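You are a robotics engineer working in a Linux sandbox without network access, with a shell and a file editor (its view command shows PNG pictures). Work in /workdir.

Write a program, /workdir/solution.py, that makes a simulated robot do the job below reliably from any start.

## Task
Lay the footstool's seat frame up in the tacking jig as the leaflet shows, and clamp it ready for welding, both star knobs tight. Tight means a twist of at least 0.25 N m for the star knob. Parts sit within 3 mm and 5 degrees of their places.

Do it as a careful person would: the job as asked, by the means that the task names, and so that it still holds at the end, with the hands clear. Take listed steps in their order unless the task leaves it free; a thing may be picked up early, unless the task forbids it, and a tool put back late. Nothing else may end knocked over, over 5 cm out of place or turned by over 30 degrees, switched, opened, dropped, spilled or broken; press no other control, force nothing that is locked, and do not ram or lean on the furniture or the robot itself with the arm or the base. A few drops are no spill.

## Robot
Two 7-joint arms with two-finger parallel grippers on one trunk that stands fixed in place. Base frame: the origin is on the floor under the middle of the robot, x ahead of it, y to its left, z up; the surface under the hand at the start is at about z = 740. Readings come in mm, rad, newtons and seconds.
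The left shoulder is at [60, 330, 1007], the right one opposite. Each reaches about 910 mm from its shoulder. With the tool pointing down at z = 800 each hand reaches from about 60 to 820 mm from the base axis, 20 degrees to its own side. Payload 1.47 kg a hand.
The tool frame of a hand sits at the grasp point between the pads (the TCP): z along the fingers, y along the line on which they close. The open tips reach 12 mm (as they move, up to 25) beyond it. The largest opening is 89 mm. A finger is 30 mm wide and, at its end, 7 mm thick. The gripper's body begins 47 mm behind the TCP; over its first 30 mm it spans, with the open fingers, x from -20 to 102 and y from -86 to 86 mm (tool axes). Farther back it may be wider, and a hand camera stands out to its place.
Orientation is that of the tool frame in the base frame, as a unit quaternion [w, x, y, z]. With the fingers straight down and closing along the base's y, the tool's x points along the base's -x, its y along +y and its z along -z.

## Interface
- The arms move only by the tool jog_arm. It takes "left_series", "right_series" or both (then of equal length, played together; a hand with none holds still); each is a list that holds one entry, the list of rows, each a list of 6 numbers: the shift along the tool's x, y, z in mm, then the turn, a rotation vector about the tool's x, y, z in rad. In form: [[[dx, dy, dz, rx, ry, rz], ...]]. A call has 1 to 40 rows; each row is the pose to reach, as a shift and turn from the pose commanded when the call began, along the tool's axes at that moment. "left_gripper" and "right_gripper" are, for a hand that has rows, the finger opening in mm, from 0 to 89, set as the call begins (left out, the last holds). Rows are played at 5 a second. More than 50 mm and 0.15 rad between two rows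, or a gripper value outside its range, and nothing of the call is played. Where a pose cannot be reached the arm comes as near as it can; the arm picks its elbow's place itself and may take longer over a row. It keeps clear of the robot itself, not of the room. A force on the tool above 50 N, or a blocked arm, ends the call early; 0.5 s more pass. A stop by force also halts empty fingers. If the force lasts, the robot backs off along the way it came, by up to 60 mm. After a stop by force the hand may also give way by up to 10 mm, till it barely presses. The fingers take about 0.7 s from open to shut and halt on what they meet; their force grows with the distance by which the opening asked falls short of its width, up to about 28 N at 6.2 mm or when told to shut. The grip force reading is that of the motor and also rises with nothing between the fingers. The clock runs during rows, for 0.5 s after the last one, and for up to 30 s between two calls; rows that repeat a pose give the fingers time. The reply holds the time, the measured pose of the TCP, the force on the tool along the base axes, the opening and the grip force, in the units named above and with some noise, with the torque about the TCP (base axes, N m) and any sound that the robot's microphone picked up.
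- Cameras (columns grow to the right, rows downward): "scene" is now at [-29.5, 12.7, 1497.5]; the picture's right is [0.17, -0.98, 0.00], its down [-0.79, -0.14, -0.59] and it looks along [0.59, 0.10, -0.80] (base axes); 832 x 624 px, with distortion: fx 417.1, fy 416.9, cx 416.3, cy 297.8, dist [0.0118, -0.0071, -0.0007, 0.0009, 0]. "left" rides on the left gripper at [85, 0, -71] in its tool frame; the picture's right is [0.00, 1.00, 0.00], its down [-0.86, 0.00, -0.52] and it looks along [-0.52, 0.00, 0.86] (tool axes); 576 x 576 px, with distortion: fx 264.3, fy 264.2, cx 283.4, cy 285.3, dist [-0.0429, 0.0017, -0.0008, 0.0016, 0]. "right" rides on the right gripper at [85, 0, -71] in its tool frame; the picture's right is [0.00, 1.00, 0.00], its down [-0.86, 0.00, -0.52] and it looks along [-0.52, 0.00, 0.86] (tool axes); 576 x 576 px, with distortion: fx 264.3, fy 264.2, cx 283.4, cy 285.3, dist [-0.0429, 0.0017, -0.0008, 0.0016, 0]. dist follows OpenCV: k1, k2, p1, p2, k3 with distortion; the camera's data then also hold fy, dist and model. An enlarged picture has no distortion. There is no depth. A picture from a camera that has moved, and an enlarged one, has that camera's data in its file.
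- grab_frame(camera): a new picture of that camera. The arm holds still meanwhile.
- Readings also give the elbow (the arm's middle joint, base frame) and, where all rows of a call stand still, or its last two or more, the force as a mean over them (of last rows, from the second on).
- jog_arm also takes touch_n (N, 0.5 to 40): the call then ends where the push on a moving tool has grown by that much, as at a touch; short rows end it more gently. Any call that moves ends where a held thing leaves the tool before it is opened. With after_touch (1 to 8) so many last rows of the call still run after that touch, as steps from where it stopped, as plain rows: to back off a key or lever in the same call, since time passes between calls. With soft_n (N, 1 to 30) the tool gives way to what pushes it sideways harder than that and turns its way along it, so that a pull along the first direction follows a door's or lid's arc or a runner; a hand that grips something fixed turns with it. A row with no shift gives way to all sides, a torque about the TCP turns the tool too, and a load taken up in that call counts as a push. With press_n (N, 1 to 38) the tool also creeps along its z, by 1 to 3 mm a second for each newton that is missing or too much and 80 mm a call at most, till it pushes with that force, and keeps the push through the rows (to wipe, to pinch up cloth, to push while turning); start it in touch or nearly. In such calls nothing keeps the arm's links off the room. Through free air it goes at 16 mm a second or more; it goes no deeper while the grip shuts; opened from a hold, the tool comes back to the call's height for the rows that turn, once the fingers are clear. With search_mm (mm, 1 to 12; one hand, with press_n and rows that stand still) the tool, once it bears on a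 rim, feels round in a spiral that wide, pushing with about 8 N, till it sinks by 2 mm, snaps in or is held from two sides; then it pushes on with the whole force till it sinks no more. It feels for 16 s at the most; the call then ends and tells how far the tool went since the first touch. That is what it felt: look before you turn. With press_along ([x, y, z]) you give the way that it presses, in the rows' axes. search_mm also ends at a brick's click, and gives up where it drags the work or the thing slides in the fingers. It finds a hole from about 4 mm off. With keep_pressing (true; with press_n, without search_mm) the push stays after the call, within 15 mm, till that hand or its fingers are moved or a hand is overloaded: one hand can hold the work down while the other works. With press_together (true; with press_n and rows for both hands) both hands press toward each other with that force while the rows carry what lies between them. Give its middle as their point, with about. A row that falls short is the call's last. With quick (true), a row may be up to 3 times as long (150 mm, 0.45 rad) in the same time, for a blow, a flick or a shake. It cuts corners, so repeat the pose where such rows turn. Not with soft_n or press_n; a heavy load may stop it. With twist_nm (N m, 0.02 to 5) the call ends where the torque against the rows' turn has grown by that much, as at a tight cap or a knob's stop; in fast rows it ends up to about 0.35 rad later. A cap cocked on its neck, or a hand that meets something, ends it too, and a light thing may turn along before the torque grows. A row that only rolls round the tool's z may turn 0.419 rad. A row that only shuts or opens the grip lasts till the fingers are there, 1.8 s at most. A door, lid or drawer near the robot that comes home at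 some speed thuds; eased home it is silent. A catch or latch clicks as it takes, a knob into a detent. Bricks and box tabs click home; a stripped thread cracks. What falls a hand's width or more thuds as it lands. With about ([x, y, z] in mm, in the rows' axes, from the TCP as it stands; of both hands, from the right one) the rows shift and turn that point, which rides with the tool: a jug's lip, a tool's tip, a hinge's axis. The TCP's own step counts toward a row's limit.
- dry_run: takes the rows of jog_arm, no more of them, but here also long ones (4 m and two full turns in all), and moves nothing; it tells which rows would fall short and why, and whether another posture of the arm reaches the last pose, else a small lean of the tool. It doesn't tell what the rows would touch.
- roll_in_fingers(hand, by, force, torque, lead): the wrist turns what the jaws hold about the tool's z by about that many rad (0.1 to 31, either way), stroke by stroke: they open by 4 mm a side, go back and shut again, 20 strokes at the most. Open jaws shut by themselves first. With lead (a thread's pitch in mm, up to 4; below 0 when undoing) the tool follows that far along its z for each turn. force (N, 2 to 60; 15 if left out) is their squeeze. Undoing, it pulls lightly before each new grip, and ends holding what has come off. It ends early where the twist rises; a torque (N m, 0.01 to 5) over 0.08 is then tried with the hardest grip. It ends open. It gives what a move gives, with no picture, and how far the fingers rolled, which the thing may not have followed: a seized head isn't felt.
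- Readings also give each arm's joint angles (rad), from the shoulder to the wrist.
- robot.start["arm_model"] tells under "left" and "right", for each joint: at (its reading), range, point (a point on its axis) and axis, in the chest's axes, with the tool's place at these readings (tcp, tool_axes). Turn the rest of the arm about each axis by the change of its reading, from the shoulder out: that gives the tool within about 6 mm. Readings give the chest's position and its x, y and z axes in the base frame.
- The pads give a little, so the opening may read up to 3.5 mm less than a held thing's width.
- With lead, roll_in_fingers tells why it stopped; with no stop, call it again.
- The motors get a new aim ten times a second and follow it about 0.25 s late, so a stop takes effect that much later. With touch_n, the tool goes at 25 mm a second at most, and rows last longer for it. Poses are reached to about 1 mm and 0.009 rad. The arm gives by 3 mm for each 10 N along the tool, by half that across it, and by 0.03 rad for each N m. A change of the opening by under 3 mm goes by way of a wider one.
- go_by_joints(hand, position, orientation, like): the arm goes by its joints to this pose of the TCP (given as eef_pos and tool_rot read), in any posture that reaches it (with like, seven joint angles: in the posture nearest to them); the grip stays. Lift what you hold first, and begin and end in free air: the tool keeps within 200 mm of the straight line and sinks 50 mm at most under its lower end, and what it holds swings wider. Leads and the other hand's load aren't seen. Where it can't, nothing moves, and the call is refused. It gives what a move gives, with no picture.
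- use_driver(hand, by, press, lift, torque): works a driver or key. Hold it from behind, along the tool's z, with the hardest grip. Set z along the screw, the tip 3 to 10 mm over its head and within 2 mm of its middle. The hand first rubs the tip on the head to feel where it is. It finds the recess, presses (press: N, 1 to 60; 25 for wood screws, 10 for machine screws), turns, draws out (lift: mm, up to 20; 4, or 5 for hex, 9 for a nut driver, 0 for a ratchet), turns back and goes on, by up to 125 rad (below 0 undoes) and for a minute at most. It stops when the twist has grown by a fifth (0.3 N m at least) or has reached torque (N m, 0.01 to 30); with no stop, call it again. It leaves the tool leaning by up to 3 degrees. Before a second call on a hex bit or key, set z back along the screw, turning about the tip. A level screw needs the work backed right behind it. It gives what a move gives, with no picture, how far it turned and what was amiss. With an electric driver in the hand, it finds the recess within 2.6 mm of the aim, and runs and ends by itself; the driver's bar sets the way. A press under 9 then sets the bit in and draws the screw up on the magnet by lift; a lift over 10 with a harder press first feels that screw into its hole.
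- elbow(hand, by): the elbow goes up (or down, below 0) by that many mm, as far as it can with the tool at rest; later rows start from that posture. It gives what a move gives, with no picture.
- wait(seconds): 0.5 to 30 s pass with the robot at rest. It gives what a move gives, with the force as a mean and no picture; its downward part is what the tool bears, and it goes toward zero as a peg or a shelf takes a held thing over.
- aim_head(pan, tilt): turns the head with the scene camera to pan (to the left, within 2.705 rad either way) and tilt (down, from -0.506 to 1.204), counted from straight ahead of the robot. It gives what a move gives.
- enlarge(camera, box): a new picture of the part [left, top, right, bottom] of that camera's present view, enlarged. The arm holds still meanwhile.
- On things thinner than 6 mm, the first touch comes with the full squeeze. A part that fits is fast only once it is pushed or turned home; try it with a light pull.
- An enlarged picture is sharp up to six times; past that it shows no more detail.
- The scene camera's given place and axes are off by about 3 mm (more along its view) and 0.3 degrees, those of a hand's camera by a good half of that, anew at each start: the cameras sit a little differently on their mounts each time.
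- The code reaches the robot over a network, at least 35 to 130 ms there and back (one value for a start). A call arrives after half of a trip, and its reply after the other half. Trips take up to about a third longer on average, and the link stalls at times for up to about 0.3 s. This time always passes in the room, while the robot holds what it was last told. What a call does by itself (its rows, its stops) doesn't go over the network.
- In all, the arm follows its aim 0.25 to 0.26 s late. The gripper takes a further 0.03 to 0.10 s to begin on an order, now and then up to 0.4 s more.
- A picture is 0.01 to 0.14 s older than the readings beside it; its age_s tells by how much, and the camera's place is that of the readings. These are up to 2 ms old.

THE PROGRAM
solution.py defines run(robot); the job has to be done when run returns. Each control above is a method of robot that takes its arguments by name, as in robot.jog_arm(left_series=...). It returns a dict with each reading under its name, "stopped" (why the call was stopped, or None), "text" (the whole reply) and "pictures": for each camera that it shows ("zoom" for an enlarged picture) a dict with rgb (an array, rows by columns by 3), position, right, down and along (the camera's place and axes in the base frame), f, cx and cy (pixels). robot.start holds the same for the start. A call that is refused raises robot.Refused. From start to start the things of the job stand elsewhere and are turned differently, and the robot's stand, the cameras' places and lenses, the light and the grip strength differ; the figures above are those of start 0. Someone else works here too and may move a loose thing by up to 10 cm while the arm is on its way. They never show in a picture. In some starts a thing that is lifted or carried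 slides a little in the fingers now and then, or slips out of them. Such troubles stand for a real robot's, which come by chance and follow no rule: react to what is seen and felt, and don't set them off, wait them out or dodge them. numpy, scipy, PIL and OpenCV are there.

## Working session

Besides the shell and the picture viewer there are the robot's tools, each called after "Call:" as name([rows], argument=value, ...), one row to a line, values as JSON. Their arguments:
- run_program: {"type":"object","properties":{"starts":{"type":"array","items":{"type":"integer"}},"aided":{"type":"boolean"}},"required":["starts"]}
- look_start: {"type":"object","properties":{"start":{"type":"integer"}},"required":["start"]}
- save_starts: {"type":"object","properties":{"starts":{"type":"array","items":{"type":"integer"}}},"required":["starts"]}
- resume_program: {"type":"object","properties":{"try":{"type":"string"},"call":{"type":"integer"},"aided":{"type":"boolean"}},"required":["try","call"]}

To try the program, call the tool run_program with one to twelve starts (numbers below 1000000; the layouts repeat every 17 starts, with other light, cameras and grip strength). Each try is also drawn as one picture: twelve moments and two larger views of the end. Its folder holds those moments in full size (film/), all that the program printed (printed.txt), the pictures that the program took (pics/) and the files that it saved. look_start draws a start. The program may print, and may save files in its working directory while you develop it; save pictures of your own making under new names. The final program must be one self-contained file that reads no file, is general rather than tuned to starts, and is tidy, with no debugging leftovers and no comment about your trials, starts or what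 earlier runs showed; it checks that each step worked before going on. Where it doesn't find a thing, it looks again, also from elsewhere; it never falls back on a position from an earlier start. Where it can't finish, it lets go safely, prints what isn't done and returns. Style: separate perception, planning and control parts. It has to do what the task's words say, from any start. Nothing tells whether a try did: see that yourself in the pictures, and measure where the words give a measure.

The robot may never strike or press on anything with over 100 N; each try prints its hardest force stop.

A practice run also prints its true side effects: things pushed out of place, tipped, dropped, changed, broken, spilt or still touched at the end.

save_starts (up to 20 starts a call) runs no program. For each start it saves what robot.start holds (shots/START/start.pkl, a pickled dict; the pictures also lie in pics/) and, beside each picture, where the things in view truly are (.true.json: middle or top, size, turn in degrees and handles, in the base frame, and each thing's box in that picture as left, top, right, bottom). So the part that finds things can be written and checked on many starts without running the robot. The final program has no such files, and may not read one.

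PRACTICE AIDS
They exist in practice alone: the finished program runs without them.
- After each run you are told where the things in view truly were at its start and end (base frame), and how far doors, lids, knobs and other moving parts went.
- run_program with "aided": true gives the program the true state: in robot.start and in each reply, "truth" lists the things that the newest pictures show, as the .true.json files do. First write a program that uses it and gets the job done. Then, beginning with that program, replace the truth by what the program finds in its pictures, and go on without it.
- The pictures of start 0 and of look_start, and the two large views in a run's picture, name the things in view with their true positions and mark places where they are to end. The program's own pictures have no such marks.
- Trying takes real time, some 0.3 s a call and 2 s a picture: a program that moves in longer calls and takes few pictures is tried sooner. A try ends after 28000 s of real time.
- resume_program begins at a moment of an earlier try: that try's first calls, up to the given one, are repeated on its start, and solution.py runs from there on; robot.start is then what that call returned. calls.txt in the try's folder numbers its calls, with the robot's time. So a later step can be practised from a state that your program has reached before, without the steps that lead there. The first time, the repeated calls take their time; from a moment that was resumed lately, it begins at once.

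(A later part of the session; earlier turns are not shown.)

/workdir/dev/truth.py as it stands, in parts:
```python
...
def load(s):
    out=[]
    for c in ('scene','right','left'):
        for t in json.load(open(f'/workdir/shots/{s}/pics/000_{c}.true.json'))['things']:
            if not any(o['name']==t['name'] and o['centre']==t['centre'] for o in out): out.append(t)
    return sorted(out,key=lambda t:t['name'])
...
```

```bash
cd /workdir && cat dev/src/00_head.py dev/src/10_models.py dev/src/20_views.py
```

```text
"""Lay the footstool's seat frame up in the tacking jig and clamp it.

The leaflet's order is kept: stop pins, long tubes, short tubes, thin tubes,
leg sockets, clamp bars, star knobs.  The file has five parts: models (shapes
of the parts, the jig and the robot), perception, planning, control and the job.
Lengths are in mm, angles in rad; a pose is a 4 x 4 matrix in the base frame.
"""
import itertools
from dataclasses import dataclass

import cv2
import numpy as np
from scipy.optimize import least_squares, linear_sum_assignment
from scipy.spatial.transform import Rotation

# =============================================================================
# Geometry
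# =============================================================================

X, Y, Z = np.eye(3)


def unit(v):
    return v / np.maximum(np.linalg.norm(v, axis=-1, keepdims=True), 1e-9)


def wrap(angle):
    return (angle + np.pi) % (2 * np.pi) - np.pi


def shift(vector):
    """The pose (or stack of poses) that shifts by a vector."""
    vector = np.asarray(vector, float)
    pose = np.tile(np.eye(4), vector.shape[:-1] + (1, 1))
    pose[..., :3, 3] = vector
    return pose


def turn(vector):
    """The pose (or stack of poses) that turns by a rotation vector."""
    vector = np.asarray(vector, float)
    pose = np.tile(np.eye(4), vector.shape[:-1] + (1, 1))
    matrices = Rotation.from_rotvec(vector.reshape(-1, 3)).as_matrix()
    pose[..., :3, :3] = matrices.reshape(vector.shape[:-1] + (3, 3))
    return pose


def spin(axis, angles):
    """Turns about one axis by one angle or by many."""
    return turn(np.multiply.outer(angles, axis))


def inverse(pose):
    return np.linalg.inv(pose)


def carry(pose, points):
    """Points given in the frame of a pose (or of each of a stack), in the outer frame."""
    moved = np.asarray(points, float) @ np.swapaxes(pose[..., :3, :3], -1, -2)
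    return moved + (pose[..., None, :3, 3] if pose.ndim > 2 else pose[:3, 3])


def rotation_vector(pose):
    return Rotation.from_matrix(pose[..., :3, :3]).as_rotvec()


def heading(vector):
    return np.arctan2(vector[..., 1], vector[..., 0])


def angle_between(a, b):
    return np.arccos(np.clip(np.sum(unit(a) * unit(b), axis=-1), -1, 1))


def box_corners(low, high):
    return np.array(list(itertools.product(*zip(low, high))), float)


def circle(radius, z=0.0, count=24):
    angles = np.linspace(0, 2 * np.pi, count, endpoint=False)
    return np.c_[radius * np.cos(angles), radius * np.sin(angles), np.full(count, z)]


def lathe(*profile, count=24):
    """The corners of a solid of revolution, from (radius, height) pairs."""
    return np.vstack([circle(radius, z, count) for radius, z in profile])


def mirrored(x, y):
    return [(sx * x, sy * y) for sx in (-1, 1) for sy in (-1, 1)]


# =============================================================================
# Models
# =============================================================================
# The jig's frame lies in the middle of the plate's top, with y along its long side.

BENCH_Z = 740.0
BOARD_THICKNESS = 10.0
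PLATE = np.array([115.0, 160.0, 16.0])      # half depth, half length, thickness
HOLES = np.array([(x, y, 0.0) for x, y in mirrored(97.5, 110)])
RING_RADIUS = 9.4
PEGS = mirrored(57, 107)
STUDS = [(0, -78), (0, 78)]
STUD_TOP = 46.0
STOP_HEIGHT = 10.0
STOPS = [(sorted((sx * x0, sx * x1)), sorted((sy * y0, sy * y1)))
         for x0, x1, y0, y1 in [(44, 60, 8, 16), (44, 60, 29, 37), (44, 60, 53, 61),
                                (57.5, 69.5, 62, 86), (68, 92, 140.5, 152.5),
                                (26, 44, 140.5, 152.5), (26, 40, 109, 119.5)]
         for sx, sy in mirrored(1, 1)]


def jig_solids():
    """The jig as convex solids, each given by its corners."""
    solids = [box_corners(-PLATE, PLATE * (1, 1, 0))]
    solids += [box_corners((xs[0], ys[0], 0), (xs[1], ys[1], STOP_HEIGHT)) for xs, ys in STOPS]
    solids += [lathe((10.4, 0), (10.4, 12), (7.5, 17)) + (x, y, 0) for x, y in PEGS]
    solids += [lathe((4, 0), (4, STUD_TOP), count=12) + (x, y, 0) for x, y in STUDS]
    return solids


# The robot.  A tool pose with no lean and no yaw has its camera toward +x.
SIDES = {"left": 1, "right": -1}
SHOULDERS = {side: np.array([60.0, 330.0 * sign, 1007.0]) for side, sign in SIDES.items()}
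DOWNWARD = np.diag([1.0, -1.0, -1.0, 1.0])
HAND_CAMERA = shift((85, 0, -71)) @ turn(-0.5434 * Y) @ turn(np.pi / 2 * Z)
MAX_OPENING = 89.0
PAD_HALF_WIDTH = 16.0


def tip_reach(opening):
    """How far the fingertips stand beyond the TCP; they swing on links."""
    return -28.4 + np.sqrt(53.6 ** 2 - (opening / 2 - 9.5) ** 2)


def finger_solids(opening):
    """Pad, bracket and links of both fingers as convex solids in the tool frame."""
    inner, tip = opening / 2, tip_reach(opening)

    def slab(half_width, *outline):
        return np.array([(x, inner + y, tip + z) for x in (-half_width, half_width)
                         for y, z in outline], float)

    finger = [slab(PAD_HALF_WIDTH, (0, 0), (6.5, 0), (6.5, -41), (0, -41)),
              slab(8.5, (6, -6), (12.5, -7), (12.5, -45), (6, -45)),
              slab(14, (2, -40), (15, -40), (15, -72), (2, -72)),
              slab(9, (12, -44), (28, -56), (49, -68), (44, -85), (12, -72))]
    return finger + [solid * (1, -1, 1) for solid in finger]


HAND_SOLIDS = [
    np.vstack([box_corners((-21, -53, -46), (32, 53, -46)),
               box_corners((-38, -53, -150), (38, 53, -150))]),     # body
    lathe((55, -150), (55, -290), count=12),                        # flange and wrist
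    box_corners((-58, -30, -122), (-30, 30, -82)),                  # box on its back
    np.array([(x, y, z) for y in (-14, 14)
              for x, z in ((73, -78), (95, -65), (111, -86), (87, -101))], float),   # camera
    np.array([(x, y, z) for y in (-7, 7)
              for x, z in ((30, -135), (30, -120), (85, -88), (85, -102))], float)]  # its stalk


# =============================================================================
# Perception: cameras and calibration
# =============================================================================

def given_camera_pose(picture):
    pose = shift(picture["position"])
    axes = np.column_stack([picture["right"], picture["down"], picture["along"]])
    pose[:3, :3] = Rotation.from_matrix(axes).as_matrix()
    return pose


class Camera:
    """What has been learnt about one camera: the errors of its given pose, and its colour cast."""

    def __init__(self):
        self.base_error = np.zeros(6)       # shift and turn along the base axes
        self.mount_error = np.zeros(6)      # shift and turn along its own axes
        self.gains = np.ones(3, np.float32)

    def true_pose(self, given):
        pose = turn(-self.base_error[3:]) @ given
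        pose[:3, 3] = given[:3, 3] - self.base_error[:3]
        return pose @ shift(self.mount_error[:3]) @ turn(self.mount_error[3:])


class View:
    """An undistorted picture with its camera, and the robot's solids that may hide things."""

    def __init__(self, picture, camera, tool=None, blockers=()):
        self.rgb = np.asarray(picture["rgb"])
        self.focal = float(picture["f"])
        self.centre = np.array([picture["cx"], picture["cy"]], float)
        self.given = given_camera_pose(picture)
        self.camera = camera
        self.tool = tool
        self.blockers = list(blockers)
        self.size = np.array(self.rgb.shape[1::-1])
        self.refresh()

    def refresh(self):
        """Take up the camera's calibration as it now stands."""
        self.pose = self.camera.true_pose(self.given)
        self.eye = self.pose[:3, 3]
        self._cache = {}

    def project(self, points):
        local = (np.asarray(points, float) - self.eye) @ self.pose[:3, :3]
        return local[..., :2] / np.maximum(local[..., 2:], 1.0) * self.focal + self.centre

    def on_plane(self, pixels, z):
        flat = (np.asarray(pixels, float) - self.centre) / self.focal
        rays = np.concatenate([flat, np.ones_like(flat[..., :1])], -1) @ self.pose[:3, :3].T
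        return self.eye + rays * (z - self.eye[2]) / np.minimum(rays[..., 2:], -1e-3)

    def pixels_per_mm(self, point):
        return self.focal / max((point - self.eye) @ self.pose[:3, 2], 1.0)

    def cached(self, name, make):
        if name not in self._cache:
            self._cache[name] = make()
        return self._cache[name]

    @property
    def colour(self):
        """The picture with the camera's colour cast taken out."""
        return self.cached("colour", lambda: self.rgb.astype(np.float32) * self.camera.gains)

    @property
    def free(self):
        """1 where the robot is not in the way."""
        return self.cached("free", lambda: 1 - self.silhouette(self.blockers, 2))

    def silhouette(self, solids, margin=0):
        """The pixels that convex solids cover, widened by a margin in pixels."""
        mask = np.zeros(self.rgb.shape[:2], np.uint8)
        for corners in solids:
            depth = (corners - self.eye) @ self.pose[:3, 2]
            if depth.max() > 10 and (depth.min() > 10 or len(corners := self._clip(corners, depth))):
                outline = cv2.convexHull(np.clip(self.project(corners), -3e4, 3e4).astype(np.float32))
                cv2.fillConvexPoly(mask, np.round(outline * 8).astype(np.int32), 1, shift=3)
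        return grow(mask, margin)

    @staticmethod
    def _clip(corners, depth, near=10.0):
        """Cut off what lies behind the lens."""
        ahead, behind = corners[depth > near], corners[depth <= near]
        a, b = depth[depth > near][:, None, None], depth[depth <= near][None, :, None]
        cuts = ahead[:, None] + (behind[None] - ahead[:, None]) * (a - near) / (a - b)
        return np.vstack([ahead, cuts.reshape(-1, 3)])

    def sample(self, image, points, outside=0):
        """An image's values where a 2-D grid of points appears."""
        return sample(image, self.project(points), outside)


def sample(image, pixels, outside=0):
    pixels = np.clip(pixels, -1e4, 1e4).astype(np.float32)
    return cv2.remap(image, pixels[..., 0], pixels[..., 1], cv2.INTER_LINEAR,
                     borderMode=cv2.BORDER_CONSTANT, borderValue=(outside,) * 4)


def disc(radius):
    span = np.arange(-int(radius), int(radius) + 1)
    return (np.hypot(*np.meshgrid(span, span)) <= radius + 0.3).astype(np.uint8)


def grow(image, radius):
    return cv2.dilate(image, disc(radius)) if radius >= 1 else image


class Grid:
    """A level raster; rows run along the base's x and columns along its y."""

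    def __init__(self, low, high, step):
        self.low, self.step = np.array(low[:2], float), step
        self.shape = tuple(np.ceil((np.array(high[:2]) - self.low) / step).astype(int) + 1)

    def points(self, z):
        cells = np.moveaxis(np.indices(self.shape), 0, -1)
        return np.dstack([self.low + cells * self.step, np.broadcast_to(z, self.shape)])

    def cells(self, points):
        return (np.asarray(points)[..., :2] - self.low) / self.step

    def place(self, cell):
        return self.low + np.asarray(cell) * self.step

    def footprint(self, corners):
        """The cells under a convex solid."""
        mask = np.zeros(self.shape, np.uint8)
        outline = cv2.convexHull(self.cells(corners)[:, ::-1].astype(np.float32))
        return cv2.fillConvexPoly(mask, np.round(outline * 8).astype(np.int32), 1, shift=3)


def ramp(values, low, high):
    return np.clip((values - low) / (high - low), 0, 1).astype(np.float32)


def tints(colour):
    """Warmth (red against blue) and greenness of each pixel, whatever its brightness."""
    red, green, blue = np.moveaxis(np.log(colour + 8), -1, 0)
    return red - blue, green - (red + blue) / 2


def find_jig(view):
    """The jig's pose to a few mm, from its pattern of yellow stops on grey; or None."""
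    plate_z = BENCH_Z + BOARD_THICKNESS + PLATE[2]
    grid = Grid((150, -600), (1050, 600), 3.0)
    colour = view.sample(view.colour, grid.points(plate_z + STOP_HEIGHT / 2))
    warmth = tints(colour)[0]
    yellow = ramp(warmth, 0.3, 0.8)
    grey = ramp(-np.abs(warmth), -0.35, -0.2) * ramp(colour.mean(-1), 35, 60)
    patch = Grid((-210, -210), (210, 210), grid.step)
    plate, *stops = jig_solids()[:1 + len(STOPS)]
    best = (0.0, None)
    for yaw in np.radians(np.arange(-90, 90, 3)):
        turned = turn(yaw * Z)
        on_stops = sum(patch.footprint(carry(turned, stop)) for stop in stops).clip(0, 1)
        between = patch.footprint(carry(turned, plate)) * (1 - grow(on_stops, 2))
        score = (mean_under(yellow, on_stops) - mean_under(yellow, between)) \
            * mean_under(grey, between)
        cell = np.unravel_index(score.argmax(), score.shape)
        if score[cell] > best[0]:
            best = (score[cell], shift((*grid.place(cell), plate_z)) @ turned)
    return best[1] if best[0] > 0.25 else None


def mean_under(image, stencil):
    """The image's mean under a stencil, for every place of the stencil's middle."""
    kernel = stencil.astype(np.float32) / max(stencil.sum(), 1)
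    return cv2.filter2D(image, -1, kernel, borderType=cv2.BORDER_CONSTANT)


def find_ring(view, near):
    """The pixel at the middle of the blue ring round a hole that lies near a point; or None."""
    grid = Grid(near - 24, near + 24, 0.2)
    points = grid.points(near[2])
    blueness = cv2.GaussianBlur(-tints(view.sample(view.colour, points))[0], (0, 0), 1.5)
    plain, blue = np.median(blueness), np.percentile(blueness, 96)
    if blue - plain < 0.3:
        return None
    mask = (blueness > (plain + blue) / 2) & (view.sample(view.free, points) > 0)
    outlines = cv2.findContours(mask.astype(np.uint8), cv2.RETR_EXTERNAL, cv2.CHAIN_APPROX_NONE)[0]
    if not outlines:
        return None
    rim = grid.place(max(outlines, key=len)[:, 0, ::-1]) - near[:2]
    middle = np.linalg.lstsq(np.c_[2 * rim, np.ones(len(rim))], (rim ** 2).sum(1), rcond=None)[0][:2]
    radii = np.linalg.norm(rim - middle, axis=1)
    if radii.std() > 0.3 or abs(radii.mean() - RING_RADIUS) > 1.0:
        return None
    return view.project(near + (*middle, 0))


def balance_colours(camera, views, jig):
    """Set a camera's gains so that the bare middle of the steel plate comes out grey."""
    patch = carry(jig, Grid((-20, -50), (20, 50), 2.0).points(0.0))
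    seen = [view.sample(view.rgb, patch)[view.sample(view.free, patch) > 0] for view in views]
    grey = np.median(np.vstack(seen), axis=0)
    camera.gains = (grey.mean() / grey).astype(np.float32)


def fit_base_error(camera, views):
    """Find the part of a hand camera's error that stays put in the base frame as the hand turns."""
    def misfit(x):
        camera.base_error = x[:6]
        mount = HAND_CAMERA @ shift(x[6:9]) @ turn(x[9:])
        gaps = np.array([inverse(view.tool @ mount) @ camera.true_pose(view.given) for view in views])
        return np.r_[gaps[:, :3, 3].ravel() / 0.15, rotation_vector(gaps).ravel() / 0.0008,
                     x / np.tile(np.repeat((2.0, 0.004), 3), 2)]

    camera.base_error = least_squares(misfit, np.zeros(12), x_scale="jac").x[:6]


def calibrate(views, jig):
    """Fit the jig's pose and the cameras' mounts to the rings that the views show.

    Returns the jig's pose and the misfit in mm; None for a camera that saw too few rings.
    """
    cameras = list({id(view.camera): view.camera for view in views}.values())
    sightings = [(view, hole, pixel) for view in views for hole in HOLES
                 if (pixel := find_ring(view, carry(jig, hole))) is not None]
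    if any(sum(view.camera is camera for view, _, _ in sightings) < 3 for camera in cameras):
        return None
    spread = np.concatenate([np.repeat((2.0, 0.004), 3) * (1 if any(
        view.camera is camera and view.tool is not None for view in views) else 2)
        for camera in cameras])

    def apply(x):
        for camera, error in zip(cameras, x[4:].reshape(-1, 6)):
            camera.mount_error = error
        for view in views:
            view.refresh()
        return shift(x[:3]) @ jig @ turn(x[3] * Z)

    def misfit(x):
        pose = apply(x)
        errors = [(view.project(carry(pose, hole)) - pixel) / view.pixels_per_mm(carry(pose, hole))
                  for view, hole, pixel in sightings]
        return np.r_[np.ravel(errors) / 0.2, x[4:] / spread, x[2] / 1.0]

    fit = least_squares(misfit, np.zeros(4 + len(spread)), x_scale="jac", loss="soft_l1", f_scale=2)
    return apply(fit.x), 0.2 * np.std(fit.fun[:2 * len(sightings)])
```

```bash
cd /workdir && cat dev/src/40_kin.py dev/src/60_control.py dev/collect.py dev/build.sh dev/truth.py
```

```text
# =============================================================================
# Planning: the arms' reach
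# =============================================================================

UPPER_ARM, FOREARM = np.hypot(52.5, 293.0), np.hypot(77.5, 342.5)
FOREARM_BEND = np.arctan2(77.5, 342.5)
UPPER_ARM_BEND = np.arctan2(52.5, 293.0)
WRIST_OFFSET, WRIST_TO_TCP = 76.0, 246.8


def solve_arm(side, tools):
    """Joint angles with the elbow up for a stack of tool poses, and the wrists' distances."""
    axis = tools[:, :3, 2]
    flange = tools[:, :3, 3] - WRIST_TO_TCP * axis - SHOULDERS[side]
    forward = unit(flange)
    for _ in range(10):
        wrist = flange - WRIST_OFFSET * unit(forward - axis * np.sum(forward * axis, -1, keepdims=True))
        distance = np.linalg.norm(wrist, axis=-1)
        span = np.clip(distance, 100, UPPER_ARM + FOREARM - 1e-6)
        pan, rise = heading(wrist), np.arcsin(wrist[:, 2] / distance)
        lower = rise - FOREARM_BEND - np.arccos(
            (FOREARM ** 2 + span ** 2 - UPPER_ARM ** 2) / (2 * FOREARM * span))
        forward = np.c_[np.cos(pan) * np.cos(lower), np.sin(pan) * np.cos(lower), np.sin(lower)]
    upper = rise + UPPER_ARM_BEND + np.arccos(
        (UPPER_ARM ** 2 + span ** 2 - FOREARM ** 2) / (2 * UPPER_ARM * span))
    across = np.c_[-np.sin(pan), np.cos(pan), np.zeros_like(pan)]
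    forearm = np.stack([np.cross(across, forward), across, forward], axis=1)
    hand = forearm @ tools[:, :3, :3] * (-1, -1, 1)
    flip = -SIDES[side]
    joints = np.c_[flip * pan, np.pi / 2 - upper, np.zeros_like(pan), upper - lower,
                   flip * np.arctan2(hand[:, 1, 2], hand[:, 0, 2]),
                   np.arccos(np.clip(hand[:, 2, 2], -1, 1)),
                   flip * np.arctan2(hand[:, 2, 1], -hand[:, 2, 0])]
    return joints, distance


def strain(side, tools):
    """How awkward each tool pose is for an arm: 0 when easy, infinite when out of reach."""
    joints, distance = solve_arm(side, tools.reshape(-1, 4, 4))
    zones = ((distance, 605, 641), (-distance, -270, -200), (joints[:, 3], 2.75, 3.05),
             (np.abs(joints[:, 4]), 1.6, 2.5), (-joints[:, 5], -0.55, -0.28),
             (joints[:, 5], 2.3, 2.7), (np.abs(joints[:, 6]), 2.0, 2.8), (joints[:, 0], 1.2, 1.6))
    cost = np.zeros(len(joints))
    for value, easy, limit in zones:
        excess = np.maximum(value - easy, 0) / (limit - easy)
        cost += np.where(excess > 1, np.inf, excess ** 2)
    return cost.reshape(tools.shape[:-2])


def lean_and_yaw(side, tool):
    """Split a tool's orientation into a lean from the vertical and a yaw that the wrist can wind to."""
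    axis = tool[:3, 2]
    lean = unit(np.cross(-Z, axis)) * angle_between(-Z, axis)
    outward = heading(tool[:3, 3] - WRIST_TO_TCP * axis - SHOULDERS[side])
    return lean, outward + wrap(heading((turn(-lean) @ tool)[:3, 0]) - outward)


def glide(side, start, end, step):
    """Tool poses from start (left out) to end, no more than a step apart, easing in and out."""
    (lean0, yaw0), (lean1, yaw1) = lean_and_yaw(side, start), lean_and_yaw(side, end)
    travel = end[:3, 3] - start[:3, 3]
    turning = np.linalg.norm(lean1 - lean0) + abs(yaw1 - yaw0)
    count = max(1, int(np.ceil(max(np.linalg.norm(travel) / step, turning / 0.14))))
    speeds = np.ones(count) if count < 3 else np.r_[0.5, np.ones(count - 1), 0.5]
    share = np.cumsum(speeds)[:, None] / speeds.sum()
    return shift(start[:3, 3] + share * travel) @ turn(lean0 + share * (lean1 - lean0)) \
        @ spin(Z, yaw0 + share[:, 0] * (yaw1 - yaw0)) @ DOWNWARD


def viewing_poses(target, yaws, tilts, distances, raises=(0.25,)):
    """Tool poses whose camera sees a target at some distance, a little above the picture's middle."""
    yaw, tilt, distance, up = np.array(list(itertools.product(yaws, tilts, distances, raises))).T
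    sight = np.c_[np.zeros_like(up), -np.sin(up), np.cos(up)] * distance[:, None]
    tools = spin(Z, yaw) @ DOWNWARD @ spin(Y, tilt)
    tools[:, :3, 3] = target - (tools @ HAND_CAMERA @ shift(sight))[:, :3, 3]
    return tools


def overview_pose(side, target, yaw, tilt, distance):
    """A reachable pose, high over the bench, that comes near the wished view of a target; or None."""
    yaws, tilts = yaw + np.linspace(-0.6, 0.6, 7), tilt + np.linspace(-0.45, 0.6, 8)
    tools = viewing_poses(target, yaws, tilts, [distance], (0.1, 0.2, 0.3))
    wish = np.array([abs(a - yaw) + abs(b - tilt) + abs(c - 0.2) for a, b, c in
                     itertools.product(yaws, tilts, (0.1, 0.2, 0.3))])
    cost = wish + 0.5 * strain(side, tools) + np.where(tools[:, 2, 3] < BENCH_Z + 170, np.inf, 0)
    return tools[cost.argmin()] if np.isfinite(cost.min()) else None


def parking_pose(side):
    """Off to the side, where the arm hides nothing on the bench from the head."""
    return shift((250, 620 * SIDES[side], 1020)) @ turn(0.5 * SIDES[side] * Z) @ DOWNWARD


# =============================================================================
# Control
# =============================================================================

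class Trouble(Exception):
    """A step did not go as planned."""


class Arm:
    """One arm: keeps track of its commanded pose and plays paths given in the base frame."""

    def __init__(self, rig, side):
        self.rig, self.side = rig, side
        self.aim = self.pose

    def reading(self, name):
        return self.rig.readings[f"{self.side}_{name}"]

    @property
    def pose(self):
        w, x, y, z = self.reading("tool_rot")
        return shift(self.reading("eef_pos")) @ turn(Rotation.from_quat((x, y, z, w)).as_rotvec())

    @property
    def opening(self):
        return self.reading("gripper_width")

    @property
    def force(self):
        return np.array(self.reading("contact_force"))

    def rows(self, path):
        steps = inverse(self.aim) @ np.asarray(path)
        return np.c_[steps[:, :3, 3], rotation_vector(steps)]

    def play(self, path, grip=None, **options):
        """Go through tool poses; returns why the arm stopped early, or None."""
        path = list(path)
        while path:
            rows = self.rows(path[:40])
            too_far = np.flatnonzero(np.linalg.norm(rows[:, 3:], axis=1) > 2.8)
            count = too_far[0] if len(too_far) else len(rows)
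            order = {f"{self.side}_series": [rows[:count].tolist()], **options}
            if grip is not None:
                order[f"{self.side}_gripper"] = float(grip)
            reply = self.rig.call("jog_arm", **order)
            if reply["stopped"] or any("out of reach" in key for key in reply):
                self.aim = self.pose
                return reply["stopped"] or "out of reach"
            self.aim, path = path[count - 1], path[count:]
        return None

    def route(self, *stations, step=45.0):
        """A path from the present aim through stations, with a short rest at each."""
        path, here = [], self.aim
        for station in stations:
            path += [*glide(self.side, here, station, step), station]
            here = station
        return path

    def travel(self, *stations, grip=None, step=45.0):
        """Move through free air."""
        stopped = self.play(self.route(*stations, step=step), grip)
        if stopped:
            raise Trouble(f"the {self.side} arm was stopped: {stopped}")

    def take_posture(self, tool):
        """Go to a pose by the joints, into the posture with the elbow up."""
        x, y, z, w = Rotation.from_matrix(tool[:3, :3]).as_quat().tolist()
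        self.rig.call("go_by_joints", hand=self.side, position=tool[:3, 3].tolist(),
                      orientation=[w, x, y, z], like=solve_arm(self.side, tool[None])[0][0].tolist())
        self.aim = tool if np.linalg.norm((self.pose - tool)[:3, 3]) < 2 else self.pose

    def solids(self):
        """Convex solids round the whole arm as it stands."""
        model = self.rig.robot.start["arm_model"][self.side]
        pose, joints = shift(self.rig.readings["chest position"]), []
        for point, axis, angle, zero in zip(model["point"], model["axis"],
                                            self.reading("joint angles"), model["at"]):
            joints.append(carry(pose, point))
            pose = pose @ shift(point) @ turn(unit(np.array(axis)) * (angle - zero)) \
                @ shift(-np.array(point))
        ball = lathe((45, -66), (80, -25), (80, 25), (45, 66), count=10)
        links = [np.vstack([ball + a, ball + b]) for a, b in zip(joints, joints[1:6])]
        return links + [carry(self.pose, solid) for solid in HAND_SOLIDS + finger_solids(self.opening)]


class Rig:
    """The robot: its latest readings, its two arms and its three cameras."""

    def __init__(self, robot):
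        self.robot = robot
        self.readings = dict(robot.start)
        self.arms = {side: Arm(self, side) for side in SIDES}
        self.cameras = {name: Camera() for name in ("scene", *SIDES)}
        self.lenses = {name: View(picture, self.cameras[name])
                       for name, picture in robot.start["pictures"].items()}

    def call(self, control, **order):
        try:
            reply = getattr(self.robot, control)(**order)
        except self.robot.Refused as refusal:
            raise Trouble(f"{control} was refused: {refusal}") from None
        self.readings.update(reply)
        return reply

    def look(self, name, points=None):
        """An enlarged view of some points from one camera; without points, a wide one."""
        lens = self.lenses[name]
        if name in self.arms:
            lens.given = self.arms[name].pose @ HAND_CAMERA
        lens.refresh()
        low, high = np.zeros(2), lens.size.astype(float)
        if points is not None:
            pixels = np.clip(lens.project(points), 0, lens.size)
            low, high = pixels.min(0), pixels.max(0)
        elif name in self.arms:
            low, high = lens.size * (0.08, 0), lens.size * (0.92, 0.84)
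        size = lens.size * np.clip(((high - low) / lens.size).max(), 1 / 6, 1)
        corner = np.clip((low + high - size) / 2, 0, lens.size - size)
        box = np.r_[corner, corner + size].round().astype(int).tolist()
        picture = self.call("enlarge", camera=name, box=box)["pictures"]["zoom"]
        blockers = []
        for side, arm in self.arms.items():
            solids = arm.solids()
            if side == name:
                solids = [carry(arm.pose, solid)
                          for solid in HAND_SOLIDS[:1] + finger_solids(arm.opening)]
            blockers += solids
        return View(picture, self.cameras[name], self.arms[name].pose if name in self.arms else None,
                    blockers)


import pickle, time
def run(robot):
    t0=time.time()
    rig = Rig(robot)
    for side, arm in rig.arms.items():
        arm.take_posture(parking_pose(side))
    first = rig.look("scene")
    jig = find_jig(first)
    print(np.round(jig[:3,3]),np.round(heading(jig[:3,0]),3))
    plate = carry(jig, box_corners(-PLATE*(1.05,.95,0), PLATE*(1.05,.95,0)))
    close={'scene':[rig.look('scene',plate)]}; wide=[]
    for s in (-1,1):
        wide.append(rig.look('scene',carry(jig,box_corners((-270,-40*s,-26),(300,570*s,0)))))
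    for side, arm in rig.arms.items():
        s=SIDES[side]; close[side]=[]
        def go(target,yaw,tilt,d):
            tool=overview_pose(side,carry(jig,target),yaw,tilt,d)
            if tool is None: print('no pose',side,target,yaw); return False
            arm.travel(tool); return True
        for target,yaw,tilt in (((-60,400*s,-20),0,0.35),((60,380*s,-20),1.3*s,0.1),((60,330*s,-20),-1.5*s,0.15)):
            if go(target,yaw,tilt,400): wide.append(rig.look(side))
        for k,(yaw,tilt) in enumerate(((-2.4*s,0.0),(-1.3*s,0.55),(-0.3*s,0.1),(0,0.6),(1.3*s,0.05))):
            if go((0,0,0),yaw,tilt,320):
                close[side].append(rig.look(side,plate))
                if k in (0,2): wide.append(rig.look(side))
        arm.travel(parking_pose(side))
    for n,vs in close.items():
        balance_colours(rig.cameras[n],vs,jig)
        if n!='scene': fit_base_error(rig.cameras[n],vs+[v for v in wide if v.camera is rig.cameras[n]])
    allv=sum(close.values(),[])
    for v in allv: v.refresh()
    j2,err=calibrate(allv,jig)
    print('jig',np.round(j2[:3,3],2),np.round(heading(j2[:3,0]),4),round(err,2),'real s',round(time.time()-t0))
    pk=lambda v:dict(name=[n for n,c in rig.cameras.items() if c is v.camera][0],rgb=v.rgb,f=v.focal,cx=v.centre[0],cy=v.centre[1],position=v.given[:3,3],right=v.given[:3,0],down=v.given[:3,1],along=v.given[:3,2],tool=v.tool,blockers=v.blockers)
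    pickle.dump(dict(first=pk(first),close=[pk(v) for v in allv],wide=[pk(v) for v in wide],jig=j2,cams={n:vars(c) for n,c in rig.cameras.items()}),open('survey.pkl','wb'))
#!/bin/bash
cd /workdir; cat dev/src/*.py "$@" > solution.py; python3 -m py_compile solution.py
import json,sys
def load(s):
    out=[]
    for c in ('scene','right','left'):
        for t in json.load(open(f'/workdir/shots/{s}/pics/000_{c}.true.json'))['things']:
            if not any(o['name']==t['name'] and o['centre']==t['centre'] for o in out): out.append(t)
    return sorted(out,key=lambda t:t['name'])
if __name__=='__main__':
    for s in sys.argv[1:]:
        print('start',s, ' | '.join(f"{t['name'].split()[0][:4]}{t['name'].split()[-1][:3]} {int(t['centre'][0])},{int(t['centre'][1])},{int(t['centre'][2])} y{int(t['yaw'])}"+(f" t{t['tilt']}" if t['tilt'] else '') for t in load(s)))
```

Call:
run_program(starts=[8])

```text
start 8: the program ran to its end; ended at 76 s after 46 calls; force stops 0; side effects: none; picture: runs/007_start8/film.png
truly, at the start (base frame, mm): blue stop pin middle [642.0, 542.0, 747.0], turned 172.0 degrees; blue stop pin middle [671.0, 556.0, 762.0], turned 2.0 degrees; blue stop pin middle [780.0, 283.0, 762.0], turned 16.0 degrees; blue stop pin middle [589.0, 420.0, 772.0], turned 132.0 degrees; long tube middle [605.0, 295.0, 760.0], turned 0.0 degrees; short tube middle [521.0, 348.0, 760.0], turned 0.0 degrees; red clamp bar middle [742.0, 460.0, 756.0], turned -150.0 degrees; long tube middle [605.0, -115.0, 760.0], turned 0.0 degrees; short tube middle [476.0, 140.0, 760.0], turned 72.0 degrees; red clamp bar middle [868.0, -251.0, 746.0], turned 90.0 degrees; thin tube middle [521.0, -168.0, 757.0], turned 0.0 degrees; thin tube middle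 [689.0, -168.0, 757.0], turned 0.0 degrees; thin tube middle [412.0, 153.0, 747.0], turned -91.0 degrees; round leg socket middle [628.0, -337.0, 771.0], turned 58.0 degrees; round leg socket middle [464.0, -364.0, 761.0], turned 6.0 degrees; round leg socket middle [699.0, -218.0, 771.0], turned -88.0 degrees
truly, at the end (base frame, mm): blue stop pin middle [642.0, 542.0, 747.0], turned 172.0 degrees; blue stop pin middle [671.0, 556.0, 762.0], turned 2.0 degrees; blue stop pin middle [780.0, 283.0, 762.0], turned 16.0 degrees; blue stop pin middle [589.0, 420.0, 772.0], turned 132.0 degrees; long tube middle [605.0, 295.0, 760.0], turned 0.0 degrees; short tube middle [521.0, 348.0, 760.0], turned 0.0 degrees; red clamp bar middle [742.0, 460.0, 756.0], turned -150.0 degrees; long tube middle [605.0, -115.0, 760.0], turned 0.0 degrees; short tube middle [476.0, 140.0, 760.0], turned 72.0 degrees; red clamp bar middle [868.0, -251.0, 746.0], turned 90.0 degrees; thin tube middle [521.0, -168.0, 757.0], turned 0.0 degrees; thin tube middle [689.0, -168.0, 757.0], turned 0.0 degrees; thin tube middle [412.0, 153.0, 747.0], turned -91.0 degrees; round leg socket middle [628.0, -337.0, 771.0], turned 58.0 degrees; round leg socket middle [464.0, -364.0, 761.0], turned 6.0 degrees; round leg socket middle [699.0, -218.0, 771.0], turned -88.0 degrees
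[639.  87. 766.] 0.0
jig [640.01  90.03 766.26] 0.0014 0.17 real s 95
```

```bash
cd /workdir && ls runs/007_start8 runs/007_start8/pics | head -70; python3 -c "
import pickle,cv2,numpy as np
d=pickle.load(open('runs/007_start8/survey.pkl','rb'))
ims=[cv2.resize(v['rgb'],(500,500 if v['name']!='scene' else 377)) for v in d['wide']]
ims=[np.pad(i,((0,500-i.shape[0]),(0,0),(0,0))) for i in ims]
while len(ims)%4: ims.append(ims[0]*0)
m=np.vstack([np.hstack(ims[i:i+4]) for i in range(0,len(ims),4)])
cv2.imwrite('dev/m.png',m[...,::-1]); print(len(d['wide']),d['cams'])"
```

```text
runs/007_start8:
calls.txt
film
film.png
pics
printed.txt
solution.py
survey.pkl

runs/007_start8/pics:
000_left.json
000_left.png
000_right.json
000_right.png
000_scene.json
000_scene.png
004_zoom.json
004_zoom.png
005_zoom.json
005_zoom.png
006_zoom.json
006_zoom.png
007_zoom.json
007_zoom.png
009_zoom.json
009_zoom.png
012_zoom.json
012_zoom.png
016_zoom.json
016_zoom.png
018_zoom.json
018_zoom.png
019_zoom.json
019_zoom.png
022_zoom.json
022_zoom.png
024_zoom.json
024_zoom.png
025_zoom.json
025_zoom.png
028_zoom.json
028_zoom.png
030_zoom.json
030_zoom.png
034_zoom.json
034_zoom.png
037_zoom.json
037_zoom.png
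041_zoom.json
041_zoom.png
043_zoom.json
043_zoom.png
044_zoom.json
044_zoom.png
047_zoom.json
047_zoom.png
049_zoom.json
049_zoom.png
050_zoom.json
050_zoom.png
053_zoom.json
053_zoom.png
055_zoom.json
055_zoom.png
12 {'scene': {'base_error': array([0., 0., 0., 0., 0., 0.]), 'mount_error': array([-1.71292709e+00,  1.46544194e+00,  3.11339515e+00,  1.78502673e-03,
       -1.52653254e-03,  1.30452090e-03]), 'gains': array([0.9819277, 1.0061729, 1.0124223], dtype=float32)}, 'left': {'base_error': array([-8.09591349e-01, -7.79887549e-01, -1.49791927e-01, -1.19008501e-03,
       -6.68039440e-04, -2.03390785e-03]), 'mount_error': array([ 1.80785303e+00, -8.75789684e-01, -2.07743090e+00, -2.09900804e-03,
        7.09654053e-04, -1.89853403e-03]), 'gains': array([1.       , 1.0060976, 0.9939759], dtype=float32)}, 'right': {'base_error': array([ 1.32129412e+00,  3.41958150e-01, -4.14828666e-01, -1.13641800e-03,
       -8.83460628e-04, -4.23663441e-04]), 'mount_error': array([ 2.12136350e+00, -9.94838572e-02,  1.62165048e-01, -1.79591571e-04,
       -4.05816636e-04, -1.59647105e-03]), 'gains': array([0.99558496, 0.99558496, 1.0089486 ], dtype=float32)}}
```

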